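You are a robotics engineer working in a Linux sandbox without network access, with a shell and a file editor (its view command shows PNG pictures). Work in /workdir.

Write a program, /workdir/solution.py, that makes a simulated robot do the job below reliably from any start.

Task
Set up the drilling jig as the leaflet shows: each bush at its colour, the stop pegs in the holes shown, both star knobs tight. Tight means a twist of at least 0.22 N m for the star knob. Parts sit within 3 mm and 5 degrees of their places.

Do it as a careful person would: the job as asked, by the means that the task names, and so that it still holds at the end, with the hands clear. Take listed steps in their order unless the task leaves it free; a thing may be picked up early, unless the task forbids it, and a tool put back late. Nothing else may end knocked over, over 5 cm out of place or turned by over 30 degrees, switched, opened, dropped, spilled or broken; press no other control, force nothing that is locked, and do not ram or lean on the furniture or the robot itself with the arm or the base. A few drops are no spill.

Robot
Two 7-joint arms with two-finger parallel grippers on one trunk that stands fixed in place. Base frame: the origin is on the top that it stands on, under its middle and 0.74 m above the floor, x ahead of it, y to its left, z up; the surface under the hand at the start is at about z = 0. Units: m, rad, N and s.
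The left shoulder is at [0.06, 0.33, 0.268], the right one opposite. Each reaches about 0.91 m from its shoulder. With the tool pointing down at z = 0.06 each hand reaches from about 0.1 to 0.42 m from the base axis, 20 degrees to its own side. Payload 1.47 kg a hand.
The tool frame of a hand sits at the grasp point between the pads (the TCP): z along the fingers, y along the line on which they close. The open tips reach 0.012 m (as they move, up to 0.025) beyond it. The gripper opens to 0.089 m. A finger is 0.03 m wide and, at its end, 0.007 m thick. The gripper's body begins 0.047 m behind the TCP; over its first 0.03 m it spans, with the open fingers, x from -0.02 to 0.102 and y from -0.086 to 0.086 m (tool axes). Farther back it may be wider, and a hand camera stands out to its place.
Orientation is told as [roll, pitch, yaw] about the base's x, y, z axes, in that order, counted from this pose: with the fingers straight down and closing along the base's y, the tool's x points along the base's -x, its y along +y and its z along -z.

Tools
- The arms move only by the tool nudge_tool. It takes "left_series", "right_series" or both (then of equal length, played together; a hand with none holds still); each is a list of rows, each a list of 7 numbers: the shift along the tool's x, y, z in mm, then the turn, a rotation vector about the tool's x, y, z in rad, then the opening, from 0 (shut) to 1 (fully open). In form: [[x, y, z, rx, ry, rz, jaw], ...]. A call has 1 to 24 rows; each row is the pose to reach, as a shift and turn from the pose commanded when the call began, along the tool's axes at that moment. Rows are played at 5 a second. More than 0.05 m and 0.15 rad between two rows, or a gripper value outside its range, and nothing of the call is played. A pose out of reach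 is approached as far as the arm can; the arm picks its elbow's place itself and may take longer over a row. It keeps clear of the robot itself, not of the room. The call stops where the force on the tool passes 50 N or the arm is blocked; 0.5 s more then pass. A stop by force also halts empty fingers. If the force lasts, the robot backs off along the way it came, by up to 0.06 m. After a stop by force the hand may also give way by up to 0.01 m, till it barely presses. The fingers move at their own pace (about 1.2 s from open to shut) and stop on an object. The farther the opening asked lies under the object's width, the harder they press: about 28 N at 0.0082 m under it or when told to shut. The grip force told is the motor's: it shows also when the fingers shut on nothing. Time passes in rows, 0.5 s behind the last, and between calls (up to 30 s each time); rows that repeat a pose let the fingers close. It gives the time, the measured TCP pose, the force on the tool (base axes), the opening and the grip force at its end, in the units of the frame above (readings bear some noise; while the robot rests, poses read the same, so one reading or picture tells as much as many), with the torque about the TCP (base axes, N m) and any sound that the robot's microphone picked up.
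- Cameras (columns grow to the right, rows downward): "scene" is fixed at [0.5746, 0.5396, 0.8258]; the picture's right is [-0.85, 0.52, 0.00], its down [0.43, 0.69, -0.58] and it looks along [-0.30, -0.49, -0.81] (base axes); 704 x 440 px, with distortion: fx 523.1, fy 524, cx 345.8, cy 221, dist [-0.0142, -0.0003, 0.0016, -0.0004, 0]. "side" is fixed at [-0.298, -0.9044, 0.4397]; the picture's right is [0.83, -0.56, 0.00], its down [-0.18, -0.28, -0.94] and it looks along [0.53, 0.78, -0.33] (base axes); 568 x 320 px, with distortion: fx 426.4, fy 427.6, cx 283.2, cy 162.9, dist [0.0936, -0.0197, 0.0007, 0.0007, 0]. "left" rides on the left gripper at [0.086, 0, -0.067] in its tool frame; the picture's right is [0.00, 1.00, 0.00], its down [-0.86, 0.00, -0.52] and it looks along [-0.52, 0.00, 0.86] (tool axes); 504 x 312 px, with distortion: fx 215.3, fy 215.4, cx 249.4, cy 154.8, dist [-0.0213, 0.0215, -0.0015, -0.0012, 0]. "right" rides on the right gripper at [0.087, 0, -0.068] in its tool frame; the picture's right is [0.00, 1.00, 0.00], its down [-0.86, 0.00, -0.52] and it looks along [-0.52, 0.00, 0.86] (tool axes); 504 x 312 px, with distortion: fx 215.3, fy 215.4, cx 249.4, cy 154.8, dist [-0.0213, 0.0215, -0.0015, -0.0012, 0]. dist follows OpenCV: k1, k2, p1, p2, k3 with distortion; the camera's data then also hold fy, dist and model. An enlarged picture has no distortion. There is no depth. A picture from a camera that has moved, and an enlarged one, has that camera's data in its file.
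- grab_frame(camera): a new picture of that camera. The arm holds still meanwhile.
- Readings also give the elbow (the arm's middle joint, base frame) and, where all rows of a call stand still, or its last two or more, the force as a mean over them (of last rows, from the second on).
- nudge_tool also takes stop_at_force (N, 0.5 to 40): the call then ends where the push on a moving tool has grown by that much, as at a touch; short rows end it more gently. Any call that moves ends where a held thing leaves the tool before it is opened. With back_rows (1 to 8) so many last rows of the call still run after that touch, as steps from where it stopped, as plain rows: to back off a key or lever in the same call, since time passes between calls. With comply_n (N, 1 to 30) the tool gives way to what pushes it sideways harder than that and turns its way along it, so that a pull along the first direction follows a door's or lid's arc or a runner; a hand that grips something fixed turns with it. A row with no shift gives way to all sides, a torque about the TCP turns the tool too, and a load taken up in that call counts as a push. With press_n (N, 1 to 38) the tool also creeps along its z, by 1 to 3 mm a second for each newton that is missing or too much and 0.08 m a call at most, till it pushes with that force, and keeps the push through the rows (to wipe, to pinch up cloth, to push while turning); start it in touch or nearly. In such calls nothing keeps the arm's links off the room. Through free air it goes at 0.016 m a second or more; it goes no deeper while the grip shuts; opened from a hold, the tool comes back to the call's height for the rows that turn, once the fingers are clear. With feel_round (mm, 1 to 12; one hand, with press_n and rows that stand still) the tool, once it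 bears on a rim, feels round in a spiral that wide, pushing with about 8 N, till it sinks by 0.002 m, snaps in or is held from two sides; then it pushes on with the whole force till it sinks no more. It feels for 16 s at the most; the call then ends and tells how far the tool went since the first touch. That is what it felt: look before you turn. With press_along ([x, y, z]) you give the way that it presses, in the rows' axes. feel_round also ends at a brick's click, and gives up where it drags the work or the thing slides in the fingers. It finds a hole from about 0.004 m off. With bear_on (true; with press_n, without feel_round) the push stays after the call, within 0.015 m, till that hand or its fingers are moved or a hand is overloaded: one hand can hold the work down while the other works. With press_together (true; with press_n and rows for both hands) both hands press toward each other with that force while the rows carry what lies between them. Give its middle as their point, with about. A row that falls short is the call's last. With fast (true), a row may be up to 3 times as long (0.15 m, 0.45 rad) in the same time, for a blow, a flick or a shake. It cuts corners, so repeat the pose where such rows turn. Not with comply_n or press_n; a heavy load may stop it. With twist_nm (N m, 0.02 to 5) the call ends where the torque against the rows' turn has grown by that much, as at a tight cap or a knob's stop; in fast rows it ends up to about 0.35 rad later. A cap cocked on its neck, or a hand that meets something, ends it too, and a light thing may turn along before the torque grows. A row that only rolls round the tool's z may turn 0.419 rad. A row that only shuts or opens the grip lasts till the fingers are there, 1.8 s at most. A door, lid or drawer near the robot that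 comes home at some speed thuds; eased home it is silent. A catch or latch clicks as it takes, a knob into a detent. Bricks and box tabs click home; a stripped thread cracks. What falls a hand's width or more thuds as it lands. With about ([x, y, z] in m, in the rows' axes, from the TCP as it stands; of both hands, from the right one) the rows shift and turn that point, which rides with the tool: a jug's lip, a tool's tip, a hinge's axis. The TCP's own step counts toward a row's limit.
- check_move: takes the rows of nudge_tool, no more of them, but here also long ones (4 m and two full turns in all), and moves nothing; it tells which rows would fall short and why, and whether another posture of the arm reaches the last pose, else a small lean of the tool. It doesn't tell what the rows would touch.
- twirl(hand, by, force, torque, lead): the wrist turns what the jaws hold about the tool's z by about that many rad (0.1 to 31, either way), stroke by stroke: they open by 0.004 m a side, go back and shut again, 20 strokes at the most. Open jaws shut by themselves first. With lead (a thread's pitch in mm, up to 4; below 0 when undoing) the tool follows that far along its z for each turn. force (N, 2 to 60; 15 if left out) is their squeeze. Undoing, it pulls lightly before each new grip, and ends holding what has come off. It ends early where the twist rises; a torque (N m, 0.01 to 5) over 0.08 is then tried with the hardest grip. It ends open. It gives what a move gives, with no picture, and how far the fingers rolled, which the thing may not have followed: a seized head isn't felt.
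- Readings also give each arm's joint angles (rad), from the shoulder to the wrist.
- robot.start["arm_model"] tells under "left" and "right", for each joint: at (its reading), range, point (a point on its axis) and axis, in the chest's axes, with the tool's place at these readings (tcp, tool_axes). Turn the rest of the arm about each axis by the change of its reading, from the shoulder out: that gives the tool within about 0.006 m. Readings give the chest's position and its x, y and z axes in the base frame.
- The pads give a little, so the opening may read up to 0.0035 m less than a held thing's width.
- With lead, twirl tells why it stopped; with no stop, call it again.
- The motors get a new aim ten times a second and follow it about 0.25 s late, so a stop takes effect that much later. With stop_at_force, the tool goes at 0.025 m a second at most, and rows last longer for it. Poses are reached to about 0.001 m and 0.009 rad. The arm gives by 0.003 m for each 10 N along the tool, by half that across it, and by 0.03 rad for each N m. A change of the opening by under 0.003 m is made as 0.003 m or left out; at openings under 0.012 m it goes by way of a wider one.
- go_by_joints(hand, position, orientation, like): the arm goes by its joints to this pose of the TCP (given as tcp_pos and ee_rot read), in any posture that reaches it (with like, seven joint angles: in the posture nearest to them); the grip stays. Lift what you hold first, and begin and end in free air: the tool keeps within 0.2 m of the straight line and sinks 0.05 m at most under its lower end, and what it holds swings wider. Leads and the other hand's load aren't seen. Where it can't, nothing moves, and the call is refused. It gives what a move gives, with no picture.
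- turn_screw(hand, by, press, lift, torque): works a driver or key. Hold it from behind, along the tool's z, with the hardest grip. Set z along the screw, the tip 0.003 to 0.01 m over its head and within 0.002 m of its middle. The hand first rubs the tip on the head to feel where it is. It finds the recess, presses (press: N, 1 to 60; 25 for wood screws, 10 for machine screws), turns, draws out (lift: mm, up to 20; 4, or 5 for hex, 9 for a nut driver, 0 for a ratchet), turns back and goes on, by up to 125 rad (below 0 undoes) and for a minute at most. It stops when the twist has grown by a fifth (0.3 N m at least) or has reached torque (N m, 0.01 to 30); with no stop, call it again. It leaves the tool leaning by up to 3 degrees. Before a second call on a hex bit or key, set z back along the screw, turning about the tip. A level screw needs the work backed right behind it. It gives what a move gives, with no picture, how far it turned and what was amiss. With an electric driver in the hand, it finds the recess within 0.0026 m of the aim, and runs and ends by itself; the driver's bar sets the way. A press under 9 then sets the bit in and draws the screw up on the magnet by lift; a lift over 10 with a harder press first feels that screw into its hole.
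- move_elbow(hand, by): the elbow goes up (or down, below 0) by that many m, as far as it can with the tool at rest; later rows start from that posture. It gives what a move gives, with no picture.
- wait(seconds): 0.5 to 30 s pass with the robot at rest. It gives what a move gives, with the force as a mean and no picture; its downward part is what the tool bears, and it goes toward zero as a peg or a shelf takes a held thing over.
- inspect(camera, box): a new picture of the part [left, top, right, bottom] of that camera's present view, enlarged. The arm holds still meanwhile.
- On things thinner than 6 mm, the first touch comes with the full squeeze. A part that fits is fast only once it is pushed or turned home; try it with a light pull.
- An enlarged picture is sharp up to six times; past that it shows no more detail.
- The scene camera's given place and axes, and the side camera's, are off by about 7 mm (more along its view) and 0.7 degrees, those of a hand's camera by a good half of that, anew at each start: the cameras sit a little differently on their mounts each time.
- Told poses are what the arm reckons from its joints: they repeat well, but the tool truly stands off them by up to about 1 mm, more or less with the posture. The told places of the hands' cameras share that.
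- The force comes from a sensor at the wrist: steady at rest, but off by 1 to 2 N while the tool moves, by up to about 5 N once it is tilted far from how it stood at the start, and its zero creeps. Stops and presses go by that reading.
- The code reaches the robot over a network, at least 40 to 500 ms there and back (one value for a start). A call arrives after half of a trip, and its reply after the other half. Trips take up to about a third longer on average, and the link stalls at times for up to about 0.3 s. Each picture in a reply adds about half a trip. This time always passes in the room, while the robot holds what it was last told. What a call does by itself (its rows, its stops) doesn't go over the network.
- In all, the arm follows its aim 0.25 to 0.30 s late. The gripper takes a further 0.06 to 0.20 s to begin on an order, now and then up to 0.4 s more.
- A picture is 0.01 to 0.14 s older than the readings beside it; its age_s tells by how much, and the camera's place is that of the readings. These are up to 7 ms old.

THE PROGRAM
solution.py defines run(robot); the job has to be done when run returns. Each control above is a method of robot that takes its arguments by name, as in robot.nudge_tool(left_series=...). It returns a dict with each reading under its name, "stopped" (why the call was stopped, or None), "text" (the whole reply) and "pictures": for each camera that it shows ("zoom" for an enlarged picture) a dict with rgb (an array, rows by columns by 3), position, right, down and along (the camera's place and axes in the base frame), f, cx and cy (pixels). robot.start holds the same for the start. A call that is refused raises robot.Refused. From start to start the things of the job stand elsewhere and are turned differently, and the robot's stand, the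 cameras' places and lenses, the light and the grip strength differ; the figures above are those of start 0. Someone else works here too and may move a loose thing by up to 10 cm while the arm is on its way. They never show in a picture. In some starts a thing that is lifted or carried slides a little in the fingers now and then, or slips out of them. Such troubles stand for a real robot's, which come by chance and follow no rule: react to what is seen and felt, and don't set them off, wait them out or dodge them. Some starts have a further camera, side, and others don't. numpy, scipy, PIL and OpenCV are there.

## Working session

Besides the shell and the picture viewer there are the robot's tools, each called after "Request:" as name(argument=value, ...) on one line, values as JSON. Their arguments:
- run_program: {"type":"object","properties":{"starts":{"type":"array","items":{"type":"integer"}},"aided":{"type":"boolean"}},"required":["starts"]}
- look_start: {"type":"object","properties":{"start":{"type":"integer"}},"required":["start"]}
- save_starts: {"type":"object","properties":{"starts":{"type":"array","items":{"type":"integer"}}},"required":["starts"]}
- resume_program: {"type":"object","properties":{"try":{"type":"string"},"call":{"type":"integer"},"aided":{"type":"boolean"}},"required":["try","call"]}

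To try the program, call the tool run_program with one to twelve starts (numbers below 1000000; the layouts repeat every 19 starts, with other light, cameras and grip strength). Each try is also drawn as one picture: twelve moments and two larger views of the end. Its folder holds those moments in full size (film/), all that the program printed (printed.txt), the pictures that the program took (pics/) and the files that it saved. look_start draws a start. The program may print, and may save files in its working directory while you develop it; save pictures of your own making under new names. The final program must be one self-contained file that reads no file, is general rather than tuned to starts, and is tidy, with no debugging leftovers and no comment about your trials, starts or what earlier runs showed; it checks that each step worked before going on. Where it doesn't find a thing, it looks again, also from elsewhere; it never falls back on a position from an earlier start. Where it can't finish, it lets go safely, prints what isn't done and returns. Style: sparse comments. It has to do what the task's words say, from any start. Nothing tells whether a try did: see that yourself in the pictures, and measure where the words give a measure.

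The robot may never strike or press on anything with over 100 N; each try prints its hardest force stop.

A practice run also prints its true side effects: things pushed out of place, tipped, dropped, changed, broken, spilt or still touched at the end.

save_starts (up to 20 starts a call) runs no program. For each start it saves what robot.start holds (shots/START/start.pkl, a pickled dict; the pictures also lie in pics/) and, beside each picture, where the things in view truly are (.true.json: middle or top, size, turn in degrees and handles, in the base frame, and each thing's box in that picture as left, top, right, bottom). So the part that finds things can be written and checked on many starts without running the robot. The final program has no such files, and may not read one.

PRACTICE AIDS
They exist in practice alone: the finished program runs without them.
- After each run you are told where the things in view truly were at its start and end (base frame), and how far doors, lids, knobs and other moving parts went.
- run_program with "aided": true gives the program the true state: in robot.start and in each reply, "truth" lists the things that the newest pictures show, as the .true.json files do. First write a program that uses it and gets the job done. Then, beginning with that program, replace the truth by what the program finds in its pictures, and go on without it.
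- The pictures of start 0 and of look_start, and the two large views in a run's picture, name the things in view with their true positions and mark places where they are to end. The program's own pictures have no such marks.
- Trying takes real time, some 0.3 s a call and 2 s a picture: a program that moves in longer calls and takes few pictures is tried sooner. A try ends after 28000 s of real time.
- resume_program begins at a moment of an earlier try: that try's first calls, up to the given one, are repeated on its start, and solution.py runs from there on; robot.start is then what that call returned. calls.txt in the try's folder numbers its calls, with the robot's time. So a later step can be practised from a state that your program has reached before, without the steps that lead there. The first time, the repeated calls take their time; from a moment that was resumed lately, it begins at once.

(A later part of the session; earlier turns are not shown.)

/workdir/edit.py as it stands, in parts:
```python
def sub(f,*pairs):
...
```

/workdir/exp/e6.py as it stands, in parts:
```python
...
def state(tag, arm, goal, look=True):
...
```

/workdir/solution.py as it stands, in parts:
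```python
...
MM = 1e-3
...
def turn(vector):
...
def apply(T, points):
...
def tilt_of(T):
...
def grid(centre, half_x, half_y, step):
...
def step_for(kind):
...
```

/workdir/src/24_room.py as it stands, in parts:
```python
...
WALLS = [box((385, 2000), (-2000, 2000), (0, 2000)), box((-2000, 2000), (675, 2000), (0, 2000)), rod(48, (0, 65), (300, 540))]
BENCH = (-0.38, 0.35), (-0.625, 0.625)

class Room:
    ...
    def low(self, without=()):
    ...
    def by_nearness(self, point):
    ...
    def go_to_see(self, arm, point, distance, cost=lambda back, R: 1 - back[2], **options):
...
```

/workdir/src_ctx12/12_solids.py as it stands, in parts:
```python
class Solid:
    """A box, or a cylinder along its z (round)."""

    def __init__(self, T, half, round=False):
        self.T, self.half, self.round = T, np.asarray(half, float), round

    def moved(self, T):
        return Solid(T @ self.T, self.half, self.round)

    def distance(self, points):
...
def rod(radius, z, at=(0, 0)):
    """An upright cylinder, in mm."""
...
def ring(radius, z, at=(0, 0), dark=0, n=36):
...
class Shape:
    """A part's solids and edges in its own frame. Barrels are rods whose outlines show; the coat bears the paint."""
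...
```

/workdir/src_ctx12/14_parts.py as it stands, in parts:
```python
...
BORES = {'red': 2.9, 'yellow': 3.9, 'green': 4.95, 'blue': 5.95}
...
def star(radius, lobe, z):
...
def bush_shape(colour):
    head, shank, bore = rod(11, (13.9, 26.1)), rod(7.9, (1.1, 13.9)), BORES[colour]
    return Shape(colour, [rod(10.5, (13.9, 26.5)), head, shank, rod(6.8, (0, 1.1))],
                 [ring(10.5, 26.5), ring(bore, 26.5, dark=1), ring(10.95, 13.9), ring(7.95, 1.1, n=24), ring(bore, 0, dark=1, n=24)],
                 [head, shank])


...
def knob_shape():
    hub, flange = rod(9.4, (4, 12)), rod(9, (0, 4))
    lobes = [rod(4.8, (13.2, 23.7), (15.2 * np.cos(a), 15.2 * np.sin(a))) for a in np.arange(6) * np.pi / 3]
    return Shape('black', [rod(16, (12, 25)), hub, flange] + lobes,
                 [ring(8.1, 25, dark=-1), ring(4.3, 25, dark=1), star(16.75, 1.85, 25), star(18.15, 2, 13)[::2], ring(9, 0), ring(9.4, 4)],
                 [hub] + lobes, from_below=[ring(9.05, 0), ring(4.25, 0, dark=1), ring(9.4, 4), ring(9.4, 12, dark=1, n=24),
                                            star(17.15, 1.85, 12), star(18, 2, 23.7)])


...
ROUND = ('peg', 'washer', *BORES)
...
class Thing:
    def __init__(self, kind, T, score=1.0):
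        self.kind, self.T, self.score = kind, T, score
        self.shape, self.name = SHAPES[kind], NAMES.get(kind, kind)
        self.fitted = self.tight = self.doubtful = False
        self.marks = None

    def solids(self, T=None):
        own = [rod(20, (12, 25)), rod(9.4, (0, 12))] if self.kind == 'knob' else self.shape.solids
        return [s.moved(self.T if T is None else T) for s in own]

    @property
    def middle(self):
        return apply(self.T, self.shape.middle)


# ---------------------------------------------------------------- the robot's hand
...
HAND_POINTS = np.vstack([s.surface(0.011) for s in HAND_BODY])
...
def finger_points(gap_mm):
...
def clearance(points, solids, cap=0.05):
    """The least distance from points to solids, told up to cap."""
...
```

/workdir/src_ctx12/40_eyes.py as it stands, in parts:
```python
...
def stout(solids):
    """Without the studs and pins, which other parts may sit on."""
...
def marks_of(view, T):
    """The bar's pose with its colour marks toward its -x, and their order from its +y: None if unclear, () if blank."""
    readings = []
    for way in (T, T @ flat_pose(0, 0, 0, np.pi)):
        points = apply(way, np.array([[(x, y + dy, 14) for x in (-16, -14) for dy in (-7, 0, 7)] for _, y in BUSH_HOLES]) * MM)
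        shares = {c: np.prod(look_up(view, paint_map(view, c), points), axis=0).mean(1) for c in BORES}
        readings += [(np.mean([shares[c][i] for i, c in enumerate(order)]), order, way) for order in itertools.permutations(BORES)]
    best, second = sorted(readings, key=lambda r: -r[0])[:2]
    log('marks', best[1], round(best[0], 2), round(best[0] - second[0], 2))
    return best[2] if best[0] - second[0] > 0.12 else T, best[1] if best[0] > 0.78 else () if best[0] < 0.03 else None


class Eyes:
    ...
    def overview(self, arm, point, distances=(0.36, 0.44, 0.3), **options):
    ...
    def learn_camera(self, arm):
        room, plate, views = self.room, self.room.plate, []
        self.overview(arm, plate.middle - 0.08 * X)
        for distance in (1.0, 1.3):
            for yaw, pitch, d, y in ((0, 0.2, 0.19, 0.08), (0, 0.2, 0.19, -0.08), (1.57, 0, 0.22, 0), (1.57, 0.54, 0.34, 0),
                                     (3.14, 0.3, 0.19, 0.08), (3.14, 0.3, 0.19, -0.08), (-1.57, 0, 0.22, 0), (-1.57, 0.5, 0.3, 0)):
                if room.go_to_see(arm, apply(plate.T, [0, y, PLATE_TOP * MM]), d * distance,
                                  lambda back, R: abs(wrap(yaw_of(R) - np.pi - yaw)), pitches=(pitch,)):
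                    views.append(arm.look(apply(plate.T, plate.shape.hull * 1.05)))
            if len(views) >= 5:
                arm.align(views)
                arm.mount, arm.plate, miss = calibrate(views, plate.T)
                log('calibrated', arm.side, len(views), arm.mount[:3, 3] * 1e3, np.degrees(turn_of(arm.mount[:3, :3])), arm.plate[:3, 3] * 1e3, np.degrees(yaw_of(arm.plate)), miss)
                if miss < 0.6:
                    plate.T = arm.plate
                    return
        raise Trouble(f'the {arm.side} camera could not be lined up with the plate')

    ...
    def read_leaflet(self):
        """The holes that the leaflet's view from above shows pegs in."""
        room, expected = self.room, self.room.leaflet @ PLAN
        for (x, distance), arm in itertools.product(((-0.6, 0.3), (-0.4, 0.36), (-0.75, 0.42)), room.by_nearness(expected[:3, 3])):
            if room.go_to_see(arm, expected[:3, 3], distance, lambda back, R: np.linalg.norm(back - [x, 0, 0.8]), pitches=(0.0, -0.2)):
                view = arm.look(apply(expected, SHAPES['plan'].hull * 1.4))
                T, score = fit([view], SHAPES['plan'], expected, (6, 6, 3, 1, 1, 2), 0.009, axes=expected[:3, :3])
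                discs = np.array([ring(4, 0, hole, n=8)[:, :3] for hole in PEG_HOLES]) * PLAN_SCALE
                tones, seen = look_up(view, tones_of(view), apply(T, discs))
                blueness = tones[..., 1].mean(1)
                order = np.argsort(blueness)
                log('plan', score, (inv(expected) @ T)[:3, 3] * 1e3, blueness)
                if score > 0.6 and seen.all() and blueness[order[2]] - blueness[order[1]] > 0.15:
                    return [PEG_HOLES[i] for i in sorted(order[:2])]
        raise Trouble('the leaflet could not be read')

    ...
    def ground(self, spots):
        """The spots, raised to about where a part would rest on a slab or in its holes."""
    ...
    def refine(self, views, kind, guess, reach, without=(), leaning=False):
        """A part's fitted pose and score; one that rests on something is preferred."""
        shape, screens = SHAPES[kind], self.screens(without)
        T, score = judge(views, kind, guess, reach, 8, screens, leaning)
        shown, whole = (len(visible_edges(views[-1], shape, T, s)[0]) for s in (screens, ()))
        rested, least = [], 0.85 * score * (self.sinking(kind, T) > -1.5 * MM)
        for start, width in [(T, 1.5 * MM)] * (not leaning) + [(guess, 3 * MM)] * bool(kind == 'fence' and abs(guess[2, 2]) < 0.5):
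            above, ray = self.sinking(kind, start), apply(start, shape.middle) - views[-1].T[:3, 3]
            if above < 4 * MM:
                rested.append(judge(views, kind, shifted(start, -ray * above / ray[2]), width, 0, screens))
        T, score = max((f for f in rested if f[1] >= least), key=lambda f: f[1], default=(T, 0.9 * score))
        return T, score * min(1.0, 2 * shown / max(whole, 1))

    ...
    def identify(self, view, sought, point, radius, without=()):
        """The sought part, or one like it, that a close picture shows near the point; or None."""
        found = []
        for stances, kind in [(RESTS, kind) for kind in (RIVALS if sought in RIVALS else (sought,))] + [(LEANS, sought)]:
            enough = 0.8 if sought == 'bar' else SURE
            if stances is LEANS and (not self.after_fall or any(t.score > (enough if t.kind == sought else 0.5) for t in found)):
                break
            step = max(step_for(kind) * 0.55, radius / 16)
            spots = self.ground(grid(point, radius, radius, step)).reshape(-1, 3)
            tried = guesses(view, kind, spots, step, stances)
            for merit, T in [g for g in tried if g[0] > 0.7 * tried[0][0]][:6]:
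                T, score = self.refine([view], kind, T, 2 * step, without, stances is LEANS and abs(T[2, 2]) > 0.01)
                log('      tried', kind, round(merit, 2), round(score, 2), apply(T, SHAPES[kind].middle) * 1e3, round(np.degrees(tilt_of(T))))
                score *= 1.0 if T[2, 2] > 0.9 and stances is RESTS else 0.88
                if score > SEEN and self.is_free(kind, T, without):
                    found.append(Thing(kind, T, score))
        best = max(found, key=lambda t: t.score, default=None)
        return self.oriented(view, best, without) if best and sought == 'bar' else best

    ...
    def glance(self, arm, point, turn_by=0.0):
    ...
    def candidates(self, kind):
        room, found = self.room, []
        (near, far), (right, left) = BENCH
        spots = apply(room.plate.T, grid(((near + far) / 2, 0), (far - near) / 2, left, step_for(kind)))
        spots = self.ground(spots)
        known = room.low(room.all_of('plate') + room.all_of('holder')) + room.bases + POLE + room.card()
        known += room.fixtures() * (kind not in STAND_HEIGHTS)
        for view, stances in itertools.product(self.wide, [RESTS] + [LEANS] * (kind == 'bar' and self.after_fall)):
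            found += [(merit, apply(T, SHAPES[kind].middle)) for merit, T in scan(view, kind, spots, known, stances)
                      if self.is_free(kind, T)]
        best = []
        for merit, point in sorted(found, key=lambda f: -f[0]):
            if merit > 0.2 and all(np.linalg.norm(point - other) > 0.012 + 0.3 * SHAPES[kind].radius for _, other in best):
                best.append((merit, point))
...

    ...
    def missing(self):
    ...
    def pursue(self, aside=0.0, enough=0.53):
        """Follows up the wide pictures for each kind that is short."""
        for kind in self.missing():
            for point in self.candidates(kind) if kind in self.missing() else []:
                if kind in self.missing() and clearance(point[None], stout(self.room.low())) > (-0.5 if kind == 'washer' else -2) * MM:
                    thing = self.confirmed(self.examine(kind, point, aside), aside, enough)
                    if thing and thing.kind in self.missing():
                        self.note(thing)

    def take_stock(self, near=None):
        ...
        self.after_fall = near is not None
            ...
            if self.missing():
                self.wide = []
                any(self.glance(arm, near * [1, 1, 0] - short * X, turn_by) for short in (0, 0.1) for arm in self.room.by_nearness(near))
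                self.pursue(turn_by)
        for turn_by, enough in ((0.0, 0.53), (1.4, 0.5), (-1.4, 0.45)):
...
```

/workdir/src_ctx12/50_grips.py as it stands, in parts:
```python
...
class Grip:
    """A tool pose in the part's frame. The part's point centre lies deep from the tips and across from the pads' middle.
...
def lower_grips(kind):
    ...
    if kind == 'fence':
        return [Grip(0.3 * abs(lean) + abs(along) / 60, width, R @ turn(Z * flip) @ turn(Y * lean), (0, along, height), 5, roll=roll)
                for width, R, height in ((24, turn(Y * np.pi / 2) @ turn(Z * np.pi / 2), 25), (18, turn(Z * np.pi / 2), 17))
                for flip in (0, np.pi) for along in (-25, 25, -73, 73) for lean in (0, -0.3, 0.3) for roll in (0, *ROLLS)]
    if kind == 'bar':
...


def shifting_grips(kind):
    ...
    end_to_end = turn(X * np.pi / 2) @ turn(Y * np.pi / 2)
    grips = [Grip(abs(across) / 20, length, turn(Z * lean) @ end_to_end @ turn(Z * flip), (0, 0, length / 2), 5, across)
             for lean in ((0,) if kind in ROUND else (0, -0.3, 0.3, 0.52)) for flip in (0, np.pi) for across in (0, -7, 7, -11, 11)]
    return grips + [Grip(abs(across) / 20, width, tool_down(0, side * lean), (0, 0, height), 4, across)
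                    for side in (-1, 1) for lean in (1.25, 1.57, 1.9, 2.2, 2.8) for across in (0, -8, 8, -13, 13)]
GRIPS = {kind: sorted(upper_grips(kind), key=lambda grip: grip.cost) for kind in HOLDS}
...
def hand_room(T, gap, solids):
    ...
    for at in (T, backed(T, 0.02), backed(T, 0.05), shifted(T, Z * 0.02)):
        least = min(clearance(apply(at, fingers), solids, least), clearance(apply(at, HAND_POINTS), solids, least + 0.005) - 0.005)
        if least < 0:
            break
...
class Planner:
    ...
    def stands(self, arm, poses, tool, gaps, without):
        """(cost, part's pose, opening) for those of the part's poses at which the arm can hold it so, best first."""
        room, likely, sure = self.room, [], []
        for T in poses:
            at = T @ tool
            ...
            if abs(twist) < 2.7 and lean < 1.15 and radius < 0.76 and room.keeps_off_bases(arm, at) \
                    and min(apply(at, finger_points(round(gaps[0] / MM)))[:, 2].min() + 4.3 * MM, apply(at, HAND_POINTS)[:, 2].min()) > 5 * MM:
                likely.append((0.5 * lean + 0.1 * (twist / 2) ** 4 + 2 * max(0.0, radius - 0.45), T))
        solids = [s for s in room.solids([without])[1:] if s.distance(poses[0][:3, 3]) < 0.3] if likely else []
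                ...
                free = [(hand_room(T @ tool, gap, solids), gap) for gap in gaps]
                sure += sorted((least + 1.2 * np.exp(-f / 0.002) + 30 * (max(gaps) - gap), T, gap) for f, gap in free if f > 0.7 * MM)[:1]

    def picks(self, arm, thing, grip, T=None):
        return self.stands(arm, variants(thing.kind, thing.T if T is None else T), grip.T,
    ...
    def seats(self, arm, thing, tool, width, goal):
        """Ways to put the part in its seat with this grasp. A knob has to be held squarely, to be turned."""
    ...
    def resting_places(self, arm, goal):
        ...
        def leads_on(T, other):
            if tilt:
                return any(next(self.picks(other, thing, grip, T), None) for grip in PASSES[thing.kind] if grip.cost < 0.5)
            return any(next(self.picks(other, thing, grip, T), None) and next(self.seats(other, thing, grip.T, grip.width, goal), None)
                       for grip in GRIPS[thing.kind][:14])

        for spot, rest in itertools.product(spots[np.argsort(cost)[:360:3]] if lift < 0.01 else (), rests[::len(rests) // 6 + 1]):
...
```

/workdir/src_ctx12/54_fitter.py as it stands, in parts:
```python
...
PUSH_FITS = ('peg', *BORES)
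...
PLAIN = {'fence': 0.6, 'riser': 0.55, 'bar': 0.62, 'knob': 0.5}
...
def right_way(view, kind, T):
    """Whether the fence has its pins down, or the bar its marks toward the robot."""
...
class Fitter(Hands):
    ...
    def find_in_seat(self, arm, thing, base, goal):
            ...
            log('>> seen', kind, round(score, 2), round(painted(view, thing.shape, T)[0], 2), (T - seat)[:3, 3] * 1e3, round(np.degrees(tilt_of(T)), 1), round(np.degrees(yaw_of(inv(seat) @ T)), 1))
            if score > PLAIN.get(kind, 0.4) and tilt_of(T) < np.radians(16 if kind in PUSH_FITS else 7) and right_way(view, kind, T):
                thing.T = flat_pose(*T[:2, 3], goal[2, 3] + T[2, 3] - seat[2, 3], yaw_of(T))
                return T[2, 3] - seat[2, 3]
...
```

```bash
cd /workdir && cat > ed.py <<'EOF'
from edit import sub
sub('src/22_arm.py', """    @property
    def torque(self):
        return np.array(self.state[self.side + '_ft_torque'])

""", "")
sub('src/14_parts.py', """    return Shape(colour, [rod(10.5, (13.9, 26.5)), head, shank, rod(6.8, (0, 1.1))],
                 [ring(10.5, 26.5), ring(bore, 26.5, dark=1), ring(10.95, 13.9), ring(7.95, 1.1, n=24), ring(bore, 0, dark=1, n=24)],
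                 [head, shank])
""", """    edges = [ring(10.5, 26.5), ring(bore, 26.5, dark=1), ring(10.95, 13.9), ring(7.95, 1.1, n=24), ring(bore, 0, dark=1, n=24)]
    return Shape(colour, [rod(10.5, (13.9, 26.5)), head, shank, rod(6.8, (0, 1.1))], edges, [head, shank])
""", """    return Shape('black', [rod(16, (12, 25)), hub, flange] + lobes,
                 [ring(8.1, 25, dark=-1), ring(4.3, 25, dark=1), star(16.75, 1.85, 25), star(18.15, 2, 13)[::2], ring(9, 0), ring(9.4, 4)],
                 [hub] + lobes, from_below=[ring(9.05, 0), ring(4.25, 0, dark=1), ring(9.4, 4), ring(9.4, 12, dark=1, n=24),
                                            star(17.15, 1.85, 12), star(18, 2, 23.7)])
""", """    top = [ring(8.1, 25, dark=-1), ring(4.3, 25, dark=1), star(16.75, 1.85, 25), star(18.15, 2, 13)[::2],
           ring(9, 0), ring(9.4, 4)]
    underside = [ring(9.05, 0), ring(4.25, 0, dark=1), ring(9.4, 4), ring(9.4, 12, dark=1, n=24),
                 star(17.15, 1.85, 12), star(18, 2, 23.7)]
    return Shape('black', [rod(16, (12, 25)), hub, flange] + lobes, top, [hub] + lobes, from_below=underside)
""")
sub('src/12_solids.py', "class Solid:\n", "# ---------------------------------------------------------------- solids and shapes\n\nclass Solid:\n")
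sub('src/40_eyes.py',
"""        readings += [(np.mean([shares[c][i] for i, c in enumerate(order)]), order, way) for order in itertools.permutations(BORES)]
""", """        readings += [(np.mean([shares[c][i] for i, c in enumerate(order)]), order, way)
                     for order in itertools.permutations(BORES)]
""",
"""        self.overview(arm, plate.middle - 0.08 * X)
        for distance in (1.0, 1.3):
            for yaw, pitch, d, y in ((0, 0.2, 0.19, 0.08), (0, 0.2, 0.19, -0.08), (1.57, 0, 0.22, 0), (1.57, 0.54, 0.34, 0),
                                     (3.14, 0.3, 0.19, 0.08), (3.14, 0.3, 0.19, -0.08), (-1.57, 0, 0.22, 0), (-1.57, 0.5, 0.3, 0)):
""", """        all_round = ((0, 0.2, 0.19, 0.08), (0, 0.2, 0.19, -0.08), (1.57, 0, 0.22, 0), (1.57, 0.54, 0.34, 0),
                     (3.14, 0.3, 0.19, 0.08), (3.14, 0.3, 0.19, -0.08), (-1.57, 0, 0.22, 0), (-1.57, 0.5, 0.3, 0))
        self.overview(arm, plate.middle - 0.08 * X)
        for distance in (1.0, 1.3):
            for yaw, pitch, d, y in all_round:
""",
"""        for (x, distance), arm in itertools.product(((-0.6, 0.3), (-0.4, 0.36), (-0.75, 0.42)), room.by_nearness(expected[:3, 3])):
            if room.go_to_see(arm, expected[:3, 3], distance, lambda back, R: np.linalg.norm(back - [x, 0, 0.8]), pitches=(0.0, -0.2)):
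""", """        panel = expected[:3, 3]
        for (x, distance), arm in itertools.product(((-0.6, 0.3), (-0.4, 0.36), (-0.75, 0.42)), room.by_nearness(panel)):
            if room.go_to_see(arm, panel, distance, lambda back, R: np.linalg.norm(back - [x, 0, 0.8]), pitches=(0.0, -0.2)):
""",
"""        for start, width in [(T, 1.5 * MM)] * (not leaning) + [(guess, 3 * MM)] * bool(kind == 'fence' and abs(guess[2, 2]) < 0.5):
""", """        on_its_side = bool(kind == 'fence' and abs(guess[2, 2]) < 0.5)
        for start, width in [(T, 1.5 * MM)] * (not leaning) + [(guess, 3 * MM)] * on_its_side:
""",
"""        for kind in self.missing():
            for point in self.candidates(kind) if kind in self.missing() else []:
                if kind in self.missing() and clearance(point[None], stout(self.room.low())) > (-0.5 if kind == 'washer' else -2) * MM:
""", """        for kind in self.missing():
            overlap = (0.5 if kind == 'washer' else 2) * MM
            for point in self.candidates(kind) if kind in self.missing() else []:
                if kind in self.missing() and clearance(point[None], stout(self.room.low())) > -overlap:
""",
"""                any(self.glance(arm, near * [1, 1, 0] - short * X, turn_by) for short in (0, 0.1) for arm in self.room.by_nearness(near))
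""", """                for short, arm in itertools.product((0, 0.1), self.room.by_nearness(near)):
                    if self.glance(arm, near * [1, 1, 0] - short * X, turn_by):
                        break
""",
"""        (near, far), (right, left) = BENCH
        spots = apply(room.plate.T, grid(((near + far) / 2, 0), (far - near) / 2, left, step_for(kind)))
        spots = self.ground(spots)
""", """        spots = self.ground(apply(room.plate.T, grid(BENCH_MIDDLE, *BENCH_HALF, step_for(kind))))
""",
"""            for merit, T in [g for g in tried if g[0] > 0.7 * tried[0][0]][:6]:
""", """            for T in [T for merit, T in tried if merit > 0.7 * tried[0][0]][:6]:
""",
"kind, round(merit, 2), round(score, 2), apply", "kind, round(score, 2), apply")
sub('src/24_room.py', "BENCH = (-0.38, 0.35), (-0.625, 0.625)", "BENCH_MIDDLE, BENCH_HALF = (-0.015, 0.0), (0.365, 0.625)")
sub('src/50_grips.py',
"""        return [Grip(0.3 * abs(lean) + abs(along) / 60, width, R @ turn(Z * flip) @ turn(Y * lean), (0, along, height), 5, roll=roll)
""", """        return [Grip(0.3 * abs(lean) + abs(along) / 60, width, R @ turn(Z * flip) @ turn(Y * lean), (0, along, height), 5,
                     roll=roll)
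""",
"""    grips = [Grip(abs(across) / 20, length, turn(Z * lean) @ end_to_end @ turn(Z * flip), (0, 0, length / 2), 5, across)
             for lean in ((0,) if kind in ROUND else (0, -0.3, 0.3, 0.52)) for flip in (0, np.pi) for across in (0, -7, 7, -11, 11)]
""", """    leans = (0,) if kind in ROUND else (0, -0.3, 0.3, 0.52)
    grips = [Grip(abs(across) / 20, length, turn(Z * lean) @ end_to_end @ turn(Z * flip), (0, 0, length / 2), 5, across)
             for lean in leans for flip in (0, np.pi) for across in (0, -7, 7, -11, 11)]
""",
"""        least = min(clearance(apply(at, fingers), solids, least), clearance(apply(at, HAND_POINTS), solids, least + 0.005) - 0.005)
""", """        body = clearance(apply(at, HAND_POINTS), solids, least + 0.005) - 0.005
        least = min(clearance(apply(at, fingers), solids, least), body)
""",
"""        room, likely, sure = self.room, [], []
""", """        room, likely, sure, fingers = self.room, [], [], finger_points(round(gaps[0] / MM))
""",
"""                    and min(apply(at, finger_points(round(gaps[0] / MM)))[:, 2].min() + 4.3 * MM, apply(at, HAND_POINTS)[:, 2].min()) > 5 * MM:
""", """                    and apply(at, fingers)[:, 2].min() > 0.7 * MM and apply(at, HAND_POINTS)[:, 2].min() > 5 * MM:
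""",
"""                sure += sorted((least + 1.2 * np.exp(-f / 0.002) + 30 * (max(gaps) - gap), T, gap) for f, gap in free if f > 0.7 * MM)[:1]
""", """                sure += sorted((least + 1.2 * np.exp(-f / 0.002) + 30 * (max(gaps) - gap), T, gap)
                               for f, gap in free if f > 0.7 * MM)[:1]
""",
"""            return any(next(self.picks(other, thing, grip, T), None) and next(self.seats(other, thing, grip.T, grip.width, goal), None)
                       for grip in GRIPS[thing.kind][:14])
""", """            return any(next(self.picks(other, thing, grip, T), None)
                       and next(self.seats(other, thing, grip.T, grip.width, goal), None) for grip in GRIPS[thing.kind][:14])
""")
sub('src/54_fitter.py',
"""            if score > PLAIN.get(kind, 0.4) and tilt_of(T) < np.radians(16 if kind in PUSH_FITS else 7) and right_way(view, kind, T):
""", """            upright = tilt_of(T) < np.radians(16 if kind in PUSH_FITS else 7)
            if score > PLAIN.get(kind, 0.4) and upright and right_way(view, kind, T):
""")
EOF
python3 ed.py && grep -n 'BENCH' src/*.py && python3 final.py && python3 -c "
import importlib.util, time
t=time.time()
s=importlib.util.spec_from_file_location('sol','solution.py'); m=importlib.util.module_from_spec(s); s.loader.exec_module(m); print('import ok', time.time()-t, m.grid(m.BENCH_MIDDLE,*m.BENCH_HALF,0.003).shape, m.grid((-0.015,0),(0.35+0.38)/2,0.625,0.003).shape)" && grep -n '#' solution.py | grep -v -- '-----'; grep -n 'open(\|truth\|pickle\|import ' solution.py
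```

```text
src/24_room.py:8:BENCH_MIDDLE, BENCH_HALF = (-0.015, 0.0), (0.365, 0.625)
src/40_eyes.py:267:        spots = self.ground(apply(room.plate.T, grid(BENCH_MIDDLE, *BENCH_HALF, step_for(kind))))
undefined []
unused defs []
unused attrs set()
unused globals []
unused in hand_points {'self'}
unused in hand_solids {'self'}
unused in line_is_clear {'self'}
unused in in_sight {'self'}
unused in close_on {'self'}
unused in note_hold {'self'}
unused in has_slid {'self'}
unused in release {'self'}
unused in push {'self'}
unused in relax {'self'}
unused in unload {'self'}
2317 lines; over 130: 0 ; over 120: 53
import ok 0.6861236095428467 (244, 417, 3) (244, 417, 3)
276:# The leaflet's frame lies at the middle of its lower edge; in SHEET, x runs up the sheet and y to its left.
352:# Points in the fence's pins, with a row of points to either side of them.
378:# A part that has fallen may also lean on something.
693:# The plate is screwed to the bench, so these are told in its frame: the walls, the corner with the tin, the top.
803:                # A hand that points sideways finds its way more easily from the rest pose.
960:# Relative to the bench top: log(R/G), log(B/G), the darkest and the brightest log level; then spread and most glare.
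1368:            # In the hand's shadow the paint may not show.
1468:# Per kind, in mm: width between the pads, height of the grip on the part, and its depths from the tips, best first.
1472:# In mm above its seat: where a part first meets what it goes into or onto, and where the fingers may let go of it.
2:import functools
3:import itertools
5:import cv2
6:import numpy as np
7:from scipy import ndimage
8:from scipy.optimize import least_squares
9:from scipy.spatial.transform import Rotation
```

```bash
cd /workdir && cp solution.py tmp/solution_036.py
```

```text
(no output)
```

Request:
run_program(starts=[305,309,313,316,319,320,321,322])

```text
start 305: the program ran to its end; ended at 786 s after 406 calls; force stops 0; side effects: none; picture: runs/036_start305/film.png
truly, at the start (base frame, m): pinned fence middle [0.361, -0.116, 0.009], turned 104.0 degrees; red drill bush middle [0.216, -0.32, 0.013], turned -106.0 degrees; yellow drill bush middle [0.209, -0.175, 0.013], turned 61.0 degrees; green drill bush middle [0.393, -0.382, 0.01], turned 76.0 degrees; blue drill bush middle [0.24, -0.226, 0.013], turned -179.0 degrees; guide bar middle [0.298, 0.298, 0.027], turned -91.0 degrees; riser block middle [0.16, 0.258, 0.015], turned 119.0 degrees; wide washer middle [0.215, 0.392, 0.023], turned -84.0 degrees; brass stop peg middle [0.2, -0.492, 0.016], turned -174.0 degrees; riser block middle [0.112, 0.012, 0.015], turned 78.0 degrees; wide washer middle [0.22, 0.344, 0.023], turned -84.0 degrees; brass stop peg middle [0.227, -0.448, 0.016], turned -68.0 degrees; star knob middle [0.104, -0.116, 0.013], turned 169.0 degrees; star knob middle [0.117, -0.404, 0.013], turned 89.0 degrees; leaflet middle [0.519, -0.024, 0.133], turned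 -88.0 degrees; bush holder middle [0.322, -0.305, 0.011], turned -90.0 degrees
truly, at the end (base frame, m): pinned fence middle [0.287, 0.0, 0.024], turned -90.0 degrees; red drill bush middle [0.216, -0.32, 0.013], turned -106.0 degrees; yellow drill bush middle [0.209, -0.175, 0.013], turned 61.0 degrees; green drill bush middle [0.393, -0.382, 0.01], turned 76.0 degrees; blue drill bush middle [0.24, -0.226, 0.013], turned -179.0 degrees; guide bar middle [0.265, 0.0, 0.055], turned -90.0 degrees; riser block middle [0.265, -0.1, 0.033], turned 90.0 degrees; wide washer middle [0.215, 0.392, 0.023], turned -84.0 degrees; brass stop peg middle [0.2, -0.492, 0.016], turned -174.0 degrees; riser block middle [0.265, 0.1, 0.033], turned 0.0 degrees; wide washer middle [0.261, 0.104, 0.071], turned 30.0 degrees; brass stop peg middle [0.227, -0.448, 0.016], turned -68.0 degrees; star knob middle [0.104, -0.116, 0.013], turned 169.0 degrees; star knob middle [0.117, -0.404, 0.013], turned 89.0 degrees
Trying again: the washer is not to be seen in the fingers.
Trying again: the washer is not to be seen in the fingers.
Trying again: the washer is not to be seen in the fingers.
Trying again: the washer is not to be seen in the fingers.
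Trying again: the washer is not to be seen in the fingers.
Trying again: the washer is not to be seen in the fingers.
Trying again: there is no place to set the washer down.
Trying again: there is no place to set the washer down.
Trying again: there is no place to set the washer down.
Trying again: there is no place to set the washer down.
Trying again: there is no place to set the washer down.
Trying again: there is no place to set the washer down.
Trying again: there is no place to set the washer down.
Trying again: there is no place to set the washer down.
Trying again: there is no place to set the washer down.
Trying again: there is no place to set the washer down.
Trying again: there is no place to set the washer down.
Trying again: there is no place to set the washer down.
Trying again: there is no place to set the washer down.
Trying again: there is no place to set the washer down.
Stopped: the washer could not be put in its place.
Not done: washer, washer, star knob, star knob, red bush, yellow bush, green bush, blue bush, stop peg, stop peg

start 309: the program ran to its end; ended at 1760 s after 855 calls; force stops 0; side effects: none; picture: runs/036_start309/film.png
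truly, at the start (base frame, m): pinned fence middle [0.531, -0.34, 0.023], turned 138.0 degrees; red drill bush middle [0.418, -0.341, 0.022], turned -93.0 degrees; yellow drill bush middle [0.471, -0.116, 0.013], turned -155.0 degrees; green drill bush middle [0.271, -0.306, 0.013], turned 146.0 degrees; blue drill bush middle [0.42, -0.301, 0.022], turned -93.0 degrees; guide bar middle [0.423, 0.217, 0.027], turned -117.0 degrees; riser block middle [0.227, -0.233, 0.015], turned -157.0 degrees; wide washer middle [0.293, 0.227, 0.023], turned -96.0 degrees; brass stop peg middle [0.309, -0.375, 0.016], turned 15.0 degrees; riser block middle [0.15, 0.147, 0.015], turned 117.0 degrees; wide washer middle [0.288, 0.179, 0.023], turned -96.0 degrees; brass stop peg middle [0.4, -0.566, 0.016], turned 14.0 degrees; star knob middle [0.169, -0.108, 0.013], turned -50.0 degrees; star knob middle [0.273, -0.437, 0.013], turned 53.0 degrees; leaflet middle [0.629, -0.045, 0.133], turned -90.0 degrees; bush holder middle [0.441, -0.363, 0.011], turned -93.0 degrees
truly, at the end (base frame, m): pinned fence middle [0.387, -0.05, 0.024], turned -90.0 degrees; red drill bush middle [0.365, 0.004, 0.062], turned -62.0 degrees; yellow drill bush middle [0.365, -0.032, 0.062], turned -123.0 degrees; green drill bush middle [0.365, -0.068, 0.062], turned -124.0 degrees; blue drill bush middle [0.366, -0.104, 0.062], turned -18.0 degrees; guide bar middle [0.365, -0.05, 0.055], turned -90.0 degrees; riser block middle [0.365, -0.15, 0.033], turned -90.0 degrees; wide washer middle [0.366, -0.15, 0.063], turned -112.0 degrees; brass stop peg middle [0.313, 0.03, 0.02], turned 46.0 degrees; riser block middle [0.365, 0.05, 0.033], turned -180.0 degrees; wide washer middle [0.365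, 0.049, 0.063], turned -124.0 degrees; brass stop peg middle [0.313, -0.09, 0.02], turned 28.0 degrees; star knob middle [0.365, 0.05, 0.077], turned -87.0 degrees; star knob middle [0.365, -0.15, 0.077], turned 109.0 degrees
Trying again: the fingers missed the stop peg.
The jig is set up.

start 313: the program ran to its end; ended at 1775 s after 947 calls; force stops 0; side effects: none; picture: runs/036_start313/film.png
truly, at the start (base frame, m): pinned fence middle [0.35, -0.205, 0.028], turned -90.0 degrees; red drill bush middle [0.298, -0.185, 0.022], turned -90.0 degrees; yellow drill bush middle [0.35, -0.011, 0.013], turned 166.0 degrees; green drill bush middle [0.493, -0.222, 0.013], turned -99.0 degrees; blue drill bush middle [0.476, -0.15, 0.013], turned -48.0 degrees; guide bar middle [0.29, 0.363, 0.027], turned -80.0 degrees; riser block middle [0.109, 0.074, 0.015], turned 4.0 degrees; wide washer middle [0.155, 0.368, 0.023], turned -73.0 degrees; brass stop peg middle [0.159, -0.29, 0.016], turned -94.0 degrees; riser block middle [0.135, 0.247, 0.015], turned -36.0 degrees; wide washer middle [0.169, 0.322, 0.023], turned -73.0 degrees; brass stop peg middle [0.24, -0.198, 0.016], turned 117.0 degrees; star knob middle [0.219, -0.121, 0.013], turned 94.0 degrees; star knob middle [0.158, -0.244, 0.013], turned 180.0 degrees; leaflet middle [0.486, 0.131, 0.133], turned -89.0 degrees; bush holder middle [0.322, -0.205, 0.011], turned -90.0 degrees
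truly, at the end (base frame, m): pinned fence middle [0.287, 0.1, 0.024], turned -90.0 degrees; red drill bush middle [0.265, 0.154, 0.062], turned -45.0 degrees; yellow drill bush middle [0.265, 0.118, 0.062], turned 30.0 degrees; green drill bush middle [0.265, 0.082, 0.062], turned -38.0 degrees; blue drill bush middle [0.266, 0.046, 0.062], turned 133.0 degrees; guide bar middle [0.265, 0.1, 0.055], turned -90.0 degrees; riser block middle [0.265, 0.0, 0.033], turned 90.0 degrees; wide washer middle [0.266, 0.0, 0.063], turned -169.0 degrees; brass stop peg middle [0.213, 0.06, 0.02], turned 15.0 degrees; riser block middle [0.265, 0.2, 0.033], turned -90.0 degrees; wide washer middle [0.265, 0.199, 0.063], turned -142.0 degrees; brass stop peg middle [0.213, 0.18, 0.02], turned 119.0 degrees; star knob middle [0.265, 0.2, 0.077], turned 112.0 degrees; star knob middle [0.265, 0.0, 0.077], turned 118.0 degrees
Trying again: the fingers met something on their way to the yellow bush.
The jig is set up.

start 316: the program ran to its end; ended at 1538 s after 848 calls; force stops 0; side effects: none; picture: runs/036_start316/film.png
truly, at the start (base frame, m): pinned fence middle [0.439, -0.336, 0.028], turned -137.0 degrees; red drill bush middle [0.365, -0.213, 0.022], turned -83.0 degrees; yellow drill bush middle [0.439, -0.018, 0.013], turned 85.0 degrees; green drill bush middle [0.267, -0.134, 0.013], turned -84.0 degrees; blue drill bush middle [0.22, -0.115, 0.013], turned 91.0 degrees; guide bar middle [0.357, 0.365, 0.027], turned -86.0 degrees; riser block middle [0.179, 0.203, 0.015], turned -167.0 degrees; wide washer middle [0.211, 0.357, 0.023], turned -109.0 degrees; brass stop peg middle [0.194, -0.161, 0.016], turned 143.0 degrees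; riser block middle [0.157, 0.027, 0.015], turned 126.0 degrees; wide washer middle [0.195, 0.311, 0.023], turned -109.0 degrees; brass stop peg middle [0.211, -0.303, 0.016], turned 149.0 degrees; star knob middle [0.079, 0.058, 0.013], turned 39.0 degrees; star knob middle [0.139, -0.232, 0.013], turned 140.0 degrees; leaflet middle [0.575, 0.101, 0.133], turned -88.0 degrees; bush holder middle [0.392, -0.23, 0.011], turned -83.0 degrees
truly, at the end (base frame, m): pinned fence middle [0.337, 0.1, 0.024], turned -90.0 degrees; red drill bush middle [0.315, 0.154, 0.062], turned -26.0 degrees; yellow drill bush middle [0.315, 0.117, 0.062], turned 70.0 degrees; green drill bush middle [0.315, 0.082, 0.062], turned -38.0 degrees; blue drill bush middle [0.315, 0.046, 0.062], turned 106.0 degrees; guide bar middle [0.315, 0.1, 0.055], turned -90.0 degrees; riser block middle [0.315, 0.2, 0.033], turned 0.0 degrees; wide washer middle [0.315, 0.0, 0.063], turned -164.0 degrees; brass stop peg middle [0.263, 0.18, 0.02], turned 87.0 degrees; riser block middle [0.315, 0.0, 0.033], turned 90.0 degrees; wide washer middle [0.315, 0.2, 0.063], turned -140.0 degrees; brass stop peg middle [0.263, 0.06, 0.02], turned -105.0 degrees; star knob middle [0.315, 0.2, 0.077], turned -13.0 degrees; star knob middle [0.315, 0.0, 0.077], turned 121.0 degrees
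The jig is set up.

start 319: the program ran to its end; ended at 1426 s after 756 calls; force stops 0; side effects: none; picture: runs/036_start319/film.png
truly, at the start (base frame, m): pinned fence middle [0.192, -0.277, 0.019], turned 133.0 degrees; red drill bush middle [0.347, -0.309, 0.013], turned -178.0 degrees; yellow drill bush middle [0.464, -0.175, 0.013], turned 141.0 degrees; green drill bush middle [0.398, -0.397, 0.022], turned -90.0 degrees; blue drill bush middle [0.49, -0.1, 0.013], turned -145.0 degrees; guide bar middle [0.374, 0.199, 0.027], turned -82.0 degrees; riser block middle [0.454, 0.06, 0.015], turned -55.0 degrees; wide washer middle [0.294, 0.302, 0.023], turned -92.0 degrees; brass stop peg middle [0.267, -0.437, 0.016], turned -155.0 degrees; riser block middle [0.119, 0.221, 0.015], turned -124.0 degrees; wide washer middle [0.292, 0.254, 0.023], turned -92.0 degrees; brass stop peg middle [0.234, -0.49, 0.016], turned 143.0 degrees; star knob middle [0.217, -0.107, 0.013], turned 98.0 degrees; star knob middle [0.292, -0.312, 0.013], turned 135.0 degrees; leaflet middle [0.624, -0.067, 0.133], turned -89.0 degrees; bush holder middle [0.422, -0.378, 0.011], turned -90.0 degrees
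truly, at the end (base frame, m): pinned fence middle [0.387, -0.05, 0.024], turned 90.0 degrees; red drill bush middle [0.365, 0.004, 0.062], turned -104.0 degrees; yellow drill bush middle [0.365, -0.032, 0.062], turned -174.0 degrees; green drill bush middle [0.365, -0.068, 0.062], turned 0.0 degrees; blue drill bush middle [0.365, -0.104, 0.062], turned -129.0 degrees; guide bar middle [0.365, -0.05, 0.055], turned -90.0 degrees; riser block middle [0.365, 0.05, 0.033], turned 0.0 degrees; wide washer middle [0.366, -0.15, 0.063], turned -137.0 degrees; brass stop peg middle [0.313, 0.03, 0.02], turned 54.0 degrees; riser block middle [0.365, -0.15, 0.033], turned -180.0 degrees; wide washer middle [0.366, 0.05, 0.063], turned -138.0 degrees; brass stop peg middle [0.313, -0.09, 0.02], turned 178.0 degrees; star knob middle [0.365, 0.05, 0.077], turned 124.0 degrees; star knob middle [0.365, -0.15, 0.077], turned 168.0 degrees
The jig is set up.

start 320: the program ran to its end; ended at 1349 s after 759 calls; force stops 0; side effects: none; picture: runs/036_start320/film.png
truly, at the start (base frame, m): pinned fence middle [0.155, -0.158, 0.019], turned 28.0 degrees; red drill bush middle [0.409, -0.044, 0.022], turned -88.0 degrees; yellow drill bush middle [0.361, 0.027, 0.01], turned 83.0 degrees; green drill bush middle [0.41, -0.084, 0.022], turned -89.0 degrees; blue drill bush middle [0.478, 0.182, 0.013], turned -115.0 degrees; guide bar middle [0.377, 0.503, 0.027], turned -91.0 degrees; riser block middle [0.194, 0.301, 0.015], turned -45.0 degrees; wide washer middle [0.259, 0.511, 0.023], turned -79.0 degrees; brass stop peg middle [0.411, -0.124, 0.024], turned -89.0 degrees; riser block middle [0.213, 0.395, 0.015], turned -145.0 degrees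; wide washer middle [0.268, 0.464, 0.023], turned -79.0 degrees; brass stop peg middle [0.345, -0.052, 0.016], turned 102.0 degrees; star knob middle [0.221, 0.176, 0.013], turned 138.0 degrees; star knob middle [0.151, -0.037, 0.013], turned -125.0 degrees; bush holder middle [0.434, -0.063, 0.011], turned -89.0 degrees; leaflet middle [0.616, 0.189, 0.133], turned -93.0 degrees
truly, at the end (base frame, m): pinned fence middle [0.387, 0.25, 0.024], turned -90.0 degrees; red drill bush middle [0.366, 0.304, 0.062], turned -103.0 degrees; yellow drill bush middle [0.366, 0.268, 0.062], turned -105.0 degrees; green drill bush middle [0.366, 0.232, 0.062], turned -103.0 degrees; blue drill bush middle [0.366, 0.196, 0.062], turned -130.0 degrees; guide bar middle [0.365, 0.25, 0.055], turned -90.0 degrees; riser block middle [0.365, 0.15, 0.033], turned -89.0 degrees; wide washer middle [0.365, 0.15, 0.063], turned -149.0 degrees; brass stop peg middle [0.313, 0.21, 0.02], turned -76.0 degrees; riser block middle [0.365, 0.35, 0.033], turned -90.0 degrees; wide washer middle [0.365, 0.35, 0.063], turned -95.0 degrees; brass stop peg middle [0.313, 0.33, 0.02], turned -165.0 degrees; star knob middle [0.365, 0.35, 0.077], turned 156.0 degrees; star knob middle [0.365, 0.15, 0.077], turned -136.0 degrees
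The jig is set up.

start 321: the program ran to its end; ended at 1843 s after 833 calls; force stops 0; side effects: none; picture: runs/036_start321/film.png
truly, at the start (base frame, m): pinned fence middle [0.484, -0.054, 0.009], turned 96.0 degrees; red drill bush middle [0.352, -0.15, 0.013], turned -176.0 degrees; yellow drill bush middle [0.241, 0.019, 0.013], turned 31.0 degrees; green drill bush middle [0.398, -0.175, 0.022], turned -90.0 degrees; blue drill bush middle [0.317, -0.01, 0.013], turned -159.0 degrees; guide bar middle [0.417, 0.406, 0.027], turned -64.0 degrees; riser block middle [0.462, 0.172, 0.015], turned 176.0 degrees; wide washer middle [0.194, 0.532, 0.023], turned -59.0 degrees; brass stop peg middle [0.246, -0.244, 0.016], turned -39.0 degrees; riser block middle [0.146, 0.16, 0.015], turned 131.0 degrees; wide washer middle [0.219, 0.491, 0.023], turned -59.0 degrees; brass stop peg middle [0.335, -0.249, 0.016], turned 129.0 degrees; star knob middle [0.145, 0.067, 0.013], turned 106.0 degrees; star knob middle [0.174, -0.161, 0.013], turned -15.0 degrees; leaflet middle [0.609, 0.102, 0.133], turned -91.0 degrees; bar rest middle [0.417, 0.406, 0.01], turned -64.0 degrees
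truly, at the end (base frame, m): pinned fence middle [0.387, 0.15, 0.024], turned 90.0 degrees; red drill bush middle [0.365, 0.205, 0.062], turned 108.0 degrees; yellow drill bush middle [0.365, 0.168, 0.062], turned 16.0 degrees; green drill bush middle [0.365, 0.133, 0.062], turned -45.0 degrees; blue drill bush middle [0.365, 0.096, 0.062], turned -145.0 degrees; guide bar middle [0.365, 0.151, 0.055], turned -90.0 degrees; riser block middle [0.365, 0.25, 0.033], turned -180.0 degrees; wide washer middle [0.365, 0.05, 0.063], turned -143.0 degrees; brass stop peg middle [0.313, 0.23, 0.02], turned 53.0 degrees; riser block middle [0.365, 0.05, 0.033], turned -90.0 degrees; wide washer middle [0.365, 0.25, 0.063], turned -103.0 degrees; brass stop peg middle [0.313, 0.11, 0.02], turned 96.0 degrees; star knob middle [0.365, 0.25, 0.077], turned 168.0 degrees; star knob middle [0.365, 0.05, 0.077], turned -1.0 degrees
Trying again: no grip on the fence can be reached.
Trying again: no grip on the fence can be reached.
Trying again: the fence had to be drawn into the open.
The jig is set up.

start 322: the program ran to its end; ended at 1777 s after 866 calls; force stops 0; side effects: none; picture: runs/036_start322/film.png
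truly, at the start (base frame, m): pinned fence middle [0.526, -0.328, 0.019], turned 133.0 degrees; red drill bush middle [0.325, -0.287, 0.022], turned -95.0 degrees; yellow drill bush middle [0.416, -0.125, 0.013], turned 169.0 degrees; green drill bush middle [0.322, -0.327, 0.022], turned -95.0 degrees; blue drill bush middle [0.454, -0.21, 0.013], turned -24.0 degrees; guide bar middle [0.389, 0.299, 0.027], turned -97.0 degrees; riser block middle [0.074, 0.206, 0.015], turned -10.0 degrees; wide washer middle [0.288, 0.263, 0.023], turned -100.0 degrees; brass stop peg middle [0.319, -0.367, 0.024], turned -95.0 degrees; riser block middle [0.152, 0.025, 0.015], turned -58.0 degrees; wide washer middle [0.28, 0.216, 0.023], turned -100.0 degrees; brass stop peg middle [0.315, -0.407, 0.024], turned -95.0 degrees; star knob middle [0.153, -0.062, 0.013], turned 149.0 degrees; star knob middle [0.193, -0.235, 0.013], turned -63.0 degrees; leaflet middle [0.569, 0.0, 0.133], turned -90.0 degrees; bush holder middle [0.348, -0.309, 0.011], turned -95.0 degrees
truly, at the end (base frame, m): pinned fence middle [0.337, 0.0, 0.024], turned -90.0 degrees; red drill bush middle [0.315, 0.055, 0.062], turned -19.0 degrees; yellow drill bush middle [0.315, 0.019, 0.062], turned -161.0 degrees; green drill bush middle [0.315, -0.017, 0.062], turned -63.0 degrees; blue drill bush middle [0.315, -0.054, 0.062], turned -142.0 degrees; guide bar middle [0.315, 0.001, 0.055], turned -90.0 degrees; riser block middle [0.315, -0.1, 0.033], turned 0.0 degrees; wide washer middle [0.316, -0.1, 0.063], turned -129.0 degrees; brass stop peg middle [0.263, 0.08, 0.02], turned -15.0 degrees; riser block middle [0.316, 0.1, 0.033], turned -90.0 degrees; wide washer middle [0.315, 0.101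, 0.063], turned -113.0 degrees; brass stop peg middle [0.263, -0.04, 0.02], turned -90.0 degrees; star knob middle [0.315, 0.1, 0.077], turned 166.0 degrees; star knob middle [0.315, -0.1, 0.077], turned -74.0 degrees
Trying again: the right arm was stopped on its way: stopped (right hand): the held thing left the tool; the commanded pose is now the measured one.
The jig is set up.
```

```bash
cd /workdir; ls runs/036_start305/pics | tail -30; tail -130 runs/036_start305/calls.txt | awk '{printf "%s:%s:%s ", $1,$2,$4} END {print ""}'
```

```text
270_left.json
270_left.png
273_left.json
273_left.png
280_left.json
280_left.png
281_zoom.json
281_zoom.png
295_left.json
295_left.png
301_zoom.json
301_zoom.png
304_zoom.json
304_zoom.png
311_zoom.json
311_zoom.png
321_zoom.json
321_zoom.png
332_zoom.json
332_zoom.png
342_zoom.json
342_zoom.png
352_zoom.json
352_zoom.png
362_zoom.json
362_zoom.png
374_zoom.json
374_zoom.png
388_zoom.json
388_zoom.png
277:563.4:nudge_tool 278:563.9:check_move 279:565.5:nudge_tool 280:565.9:check_move 281:566.3:inspect 282:568.4:wait 283:569.8:nudge_tool 284:571.6:wait 285:572.9:nudge_tool 286:573.4:check_move 287:577.4:nudge_tool 288:577.9:check_move 289:579.4:nudge_tool 290:579.8:check_move 291:580.3:inspect 292:582.5:wait 293:583.8:nudge_tool 294:585.5:wait 295:586.8:nudge_tool 296:587.4:check_move 297:591.4:nudge_tool 298:599.6:go_by_joints 299:601.0:nudge_tool 300:601.4:check_move 301:601.9:inspect 302:604.0:wait 303:605.4:nudge_tool 304:607.0:wait 305:608.5:nudge_tool 306:608.9:check_move 307:612.9:nudge_tool 308:615.6:go_by_joints 309:616.1:check_move 310:616.7:inspect 311:618.9:wait 312:620.3:nudge_tool 313:621.9:wait 314:623.3:nudge_tool 315:623.7:check_move 316:627.8:nudge_tool 317:628.3:check_move 318:629.7:nudge_tool 319:630.1:check_move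 320:630.6:inspect 321:632.8:wait 322:634.3:nudge_tool 323:636.0:wait 324:637.4:nudge_tool 325:637.8:check_move 326:641.7:nudge_tool 327:650.8:go_by_joints 328:652.8:go_by_joints 329:655.1:nudge_tool 330:655.6:check_move 331:656.1:inspect 332:659.9:nudge_tool 333:661.9:nudge_tool 334:663.2:nudge_tool 335:665.5:wait 336:666.9:nudge_tool 337:668.5:wait 338:669.9:nudge_tool 339:670.3:check_move 340:674.2:nudge_tool 341:676.6:go_by_joints 342:679.6:go_by_joints 343:680.2:check_move 344:680.8:inspect 345:683.2:wait 346:684.6:nudge_tool 347:686.2:wait 348:688.4:nudge_tool 349:688.8:check_move 350:692.8:nudge_tool 351:694.5:wait 352:696.0:nudge_tool 353:697.6:wait 354:699.0:nudge_tool 355:700.9:wait 356:702.3:nudge_tool 357:704.0:wait 358:705.5:nudge_tool 359:707.4:wait 360:708.7:nudge_tool 361:710.4:wait 362:711.8:nudge_tool 363:713.6:wait 364:715.0:nudge_tool 365:716.6:wait 366:718.0:nudge_tool 367:719.8:wait 368:721.2:nudge_tool 369:722.8:wait 370:724.2:nudge_tool 371:726.1:wait 372:727.5:nudge_tool 373:729.1:wait 374:730.6:nudge_tool 375:732.4:wait 376:733.7:nudge_tool 377:735.4:wait 378:737.0:nudge_tool 379:738.7:wait 380:740.1:nudge_tool 381:741.7:wait 382:743.0:nudge_tool 383:744.8:wait 384:746.2:nudge_tool 385:747.8:wait 386:749.1:nudge_tool 387:751.0:wait 388:752.4:nudge_tool 389:754.0:wait 390:755.4:nudge_tool 391:757.1:wait 392:758.5:nudge_tool 393:760.2:wait 394:761.7:nudge_tool 395:763.4:wait 396:764.8:nudge_tool 397:766.5:wait 398:768.0:nudge_tool 399:774.5:nudge_tool 400:776.0:nudge_tool 401:778.2:nudge_tool 402:779.4:nudge_tool 403:781.4:nudge_tool 404:781.9:check_move 405:783.5:nudge_tool 406:786.2:go_by_joints 
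```

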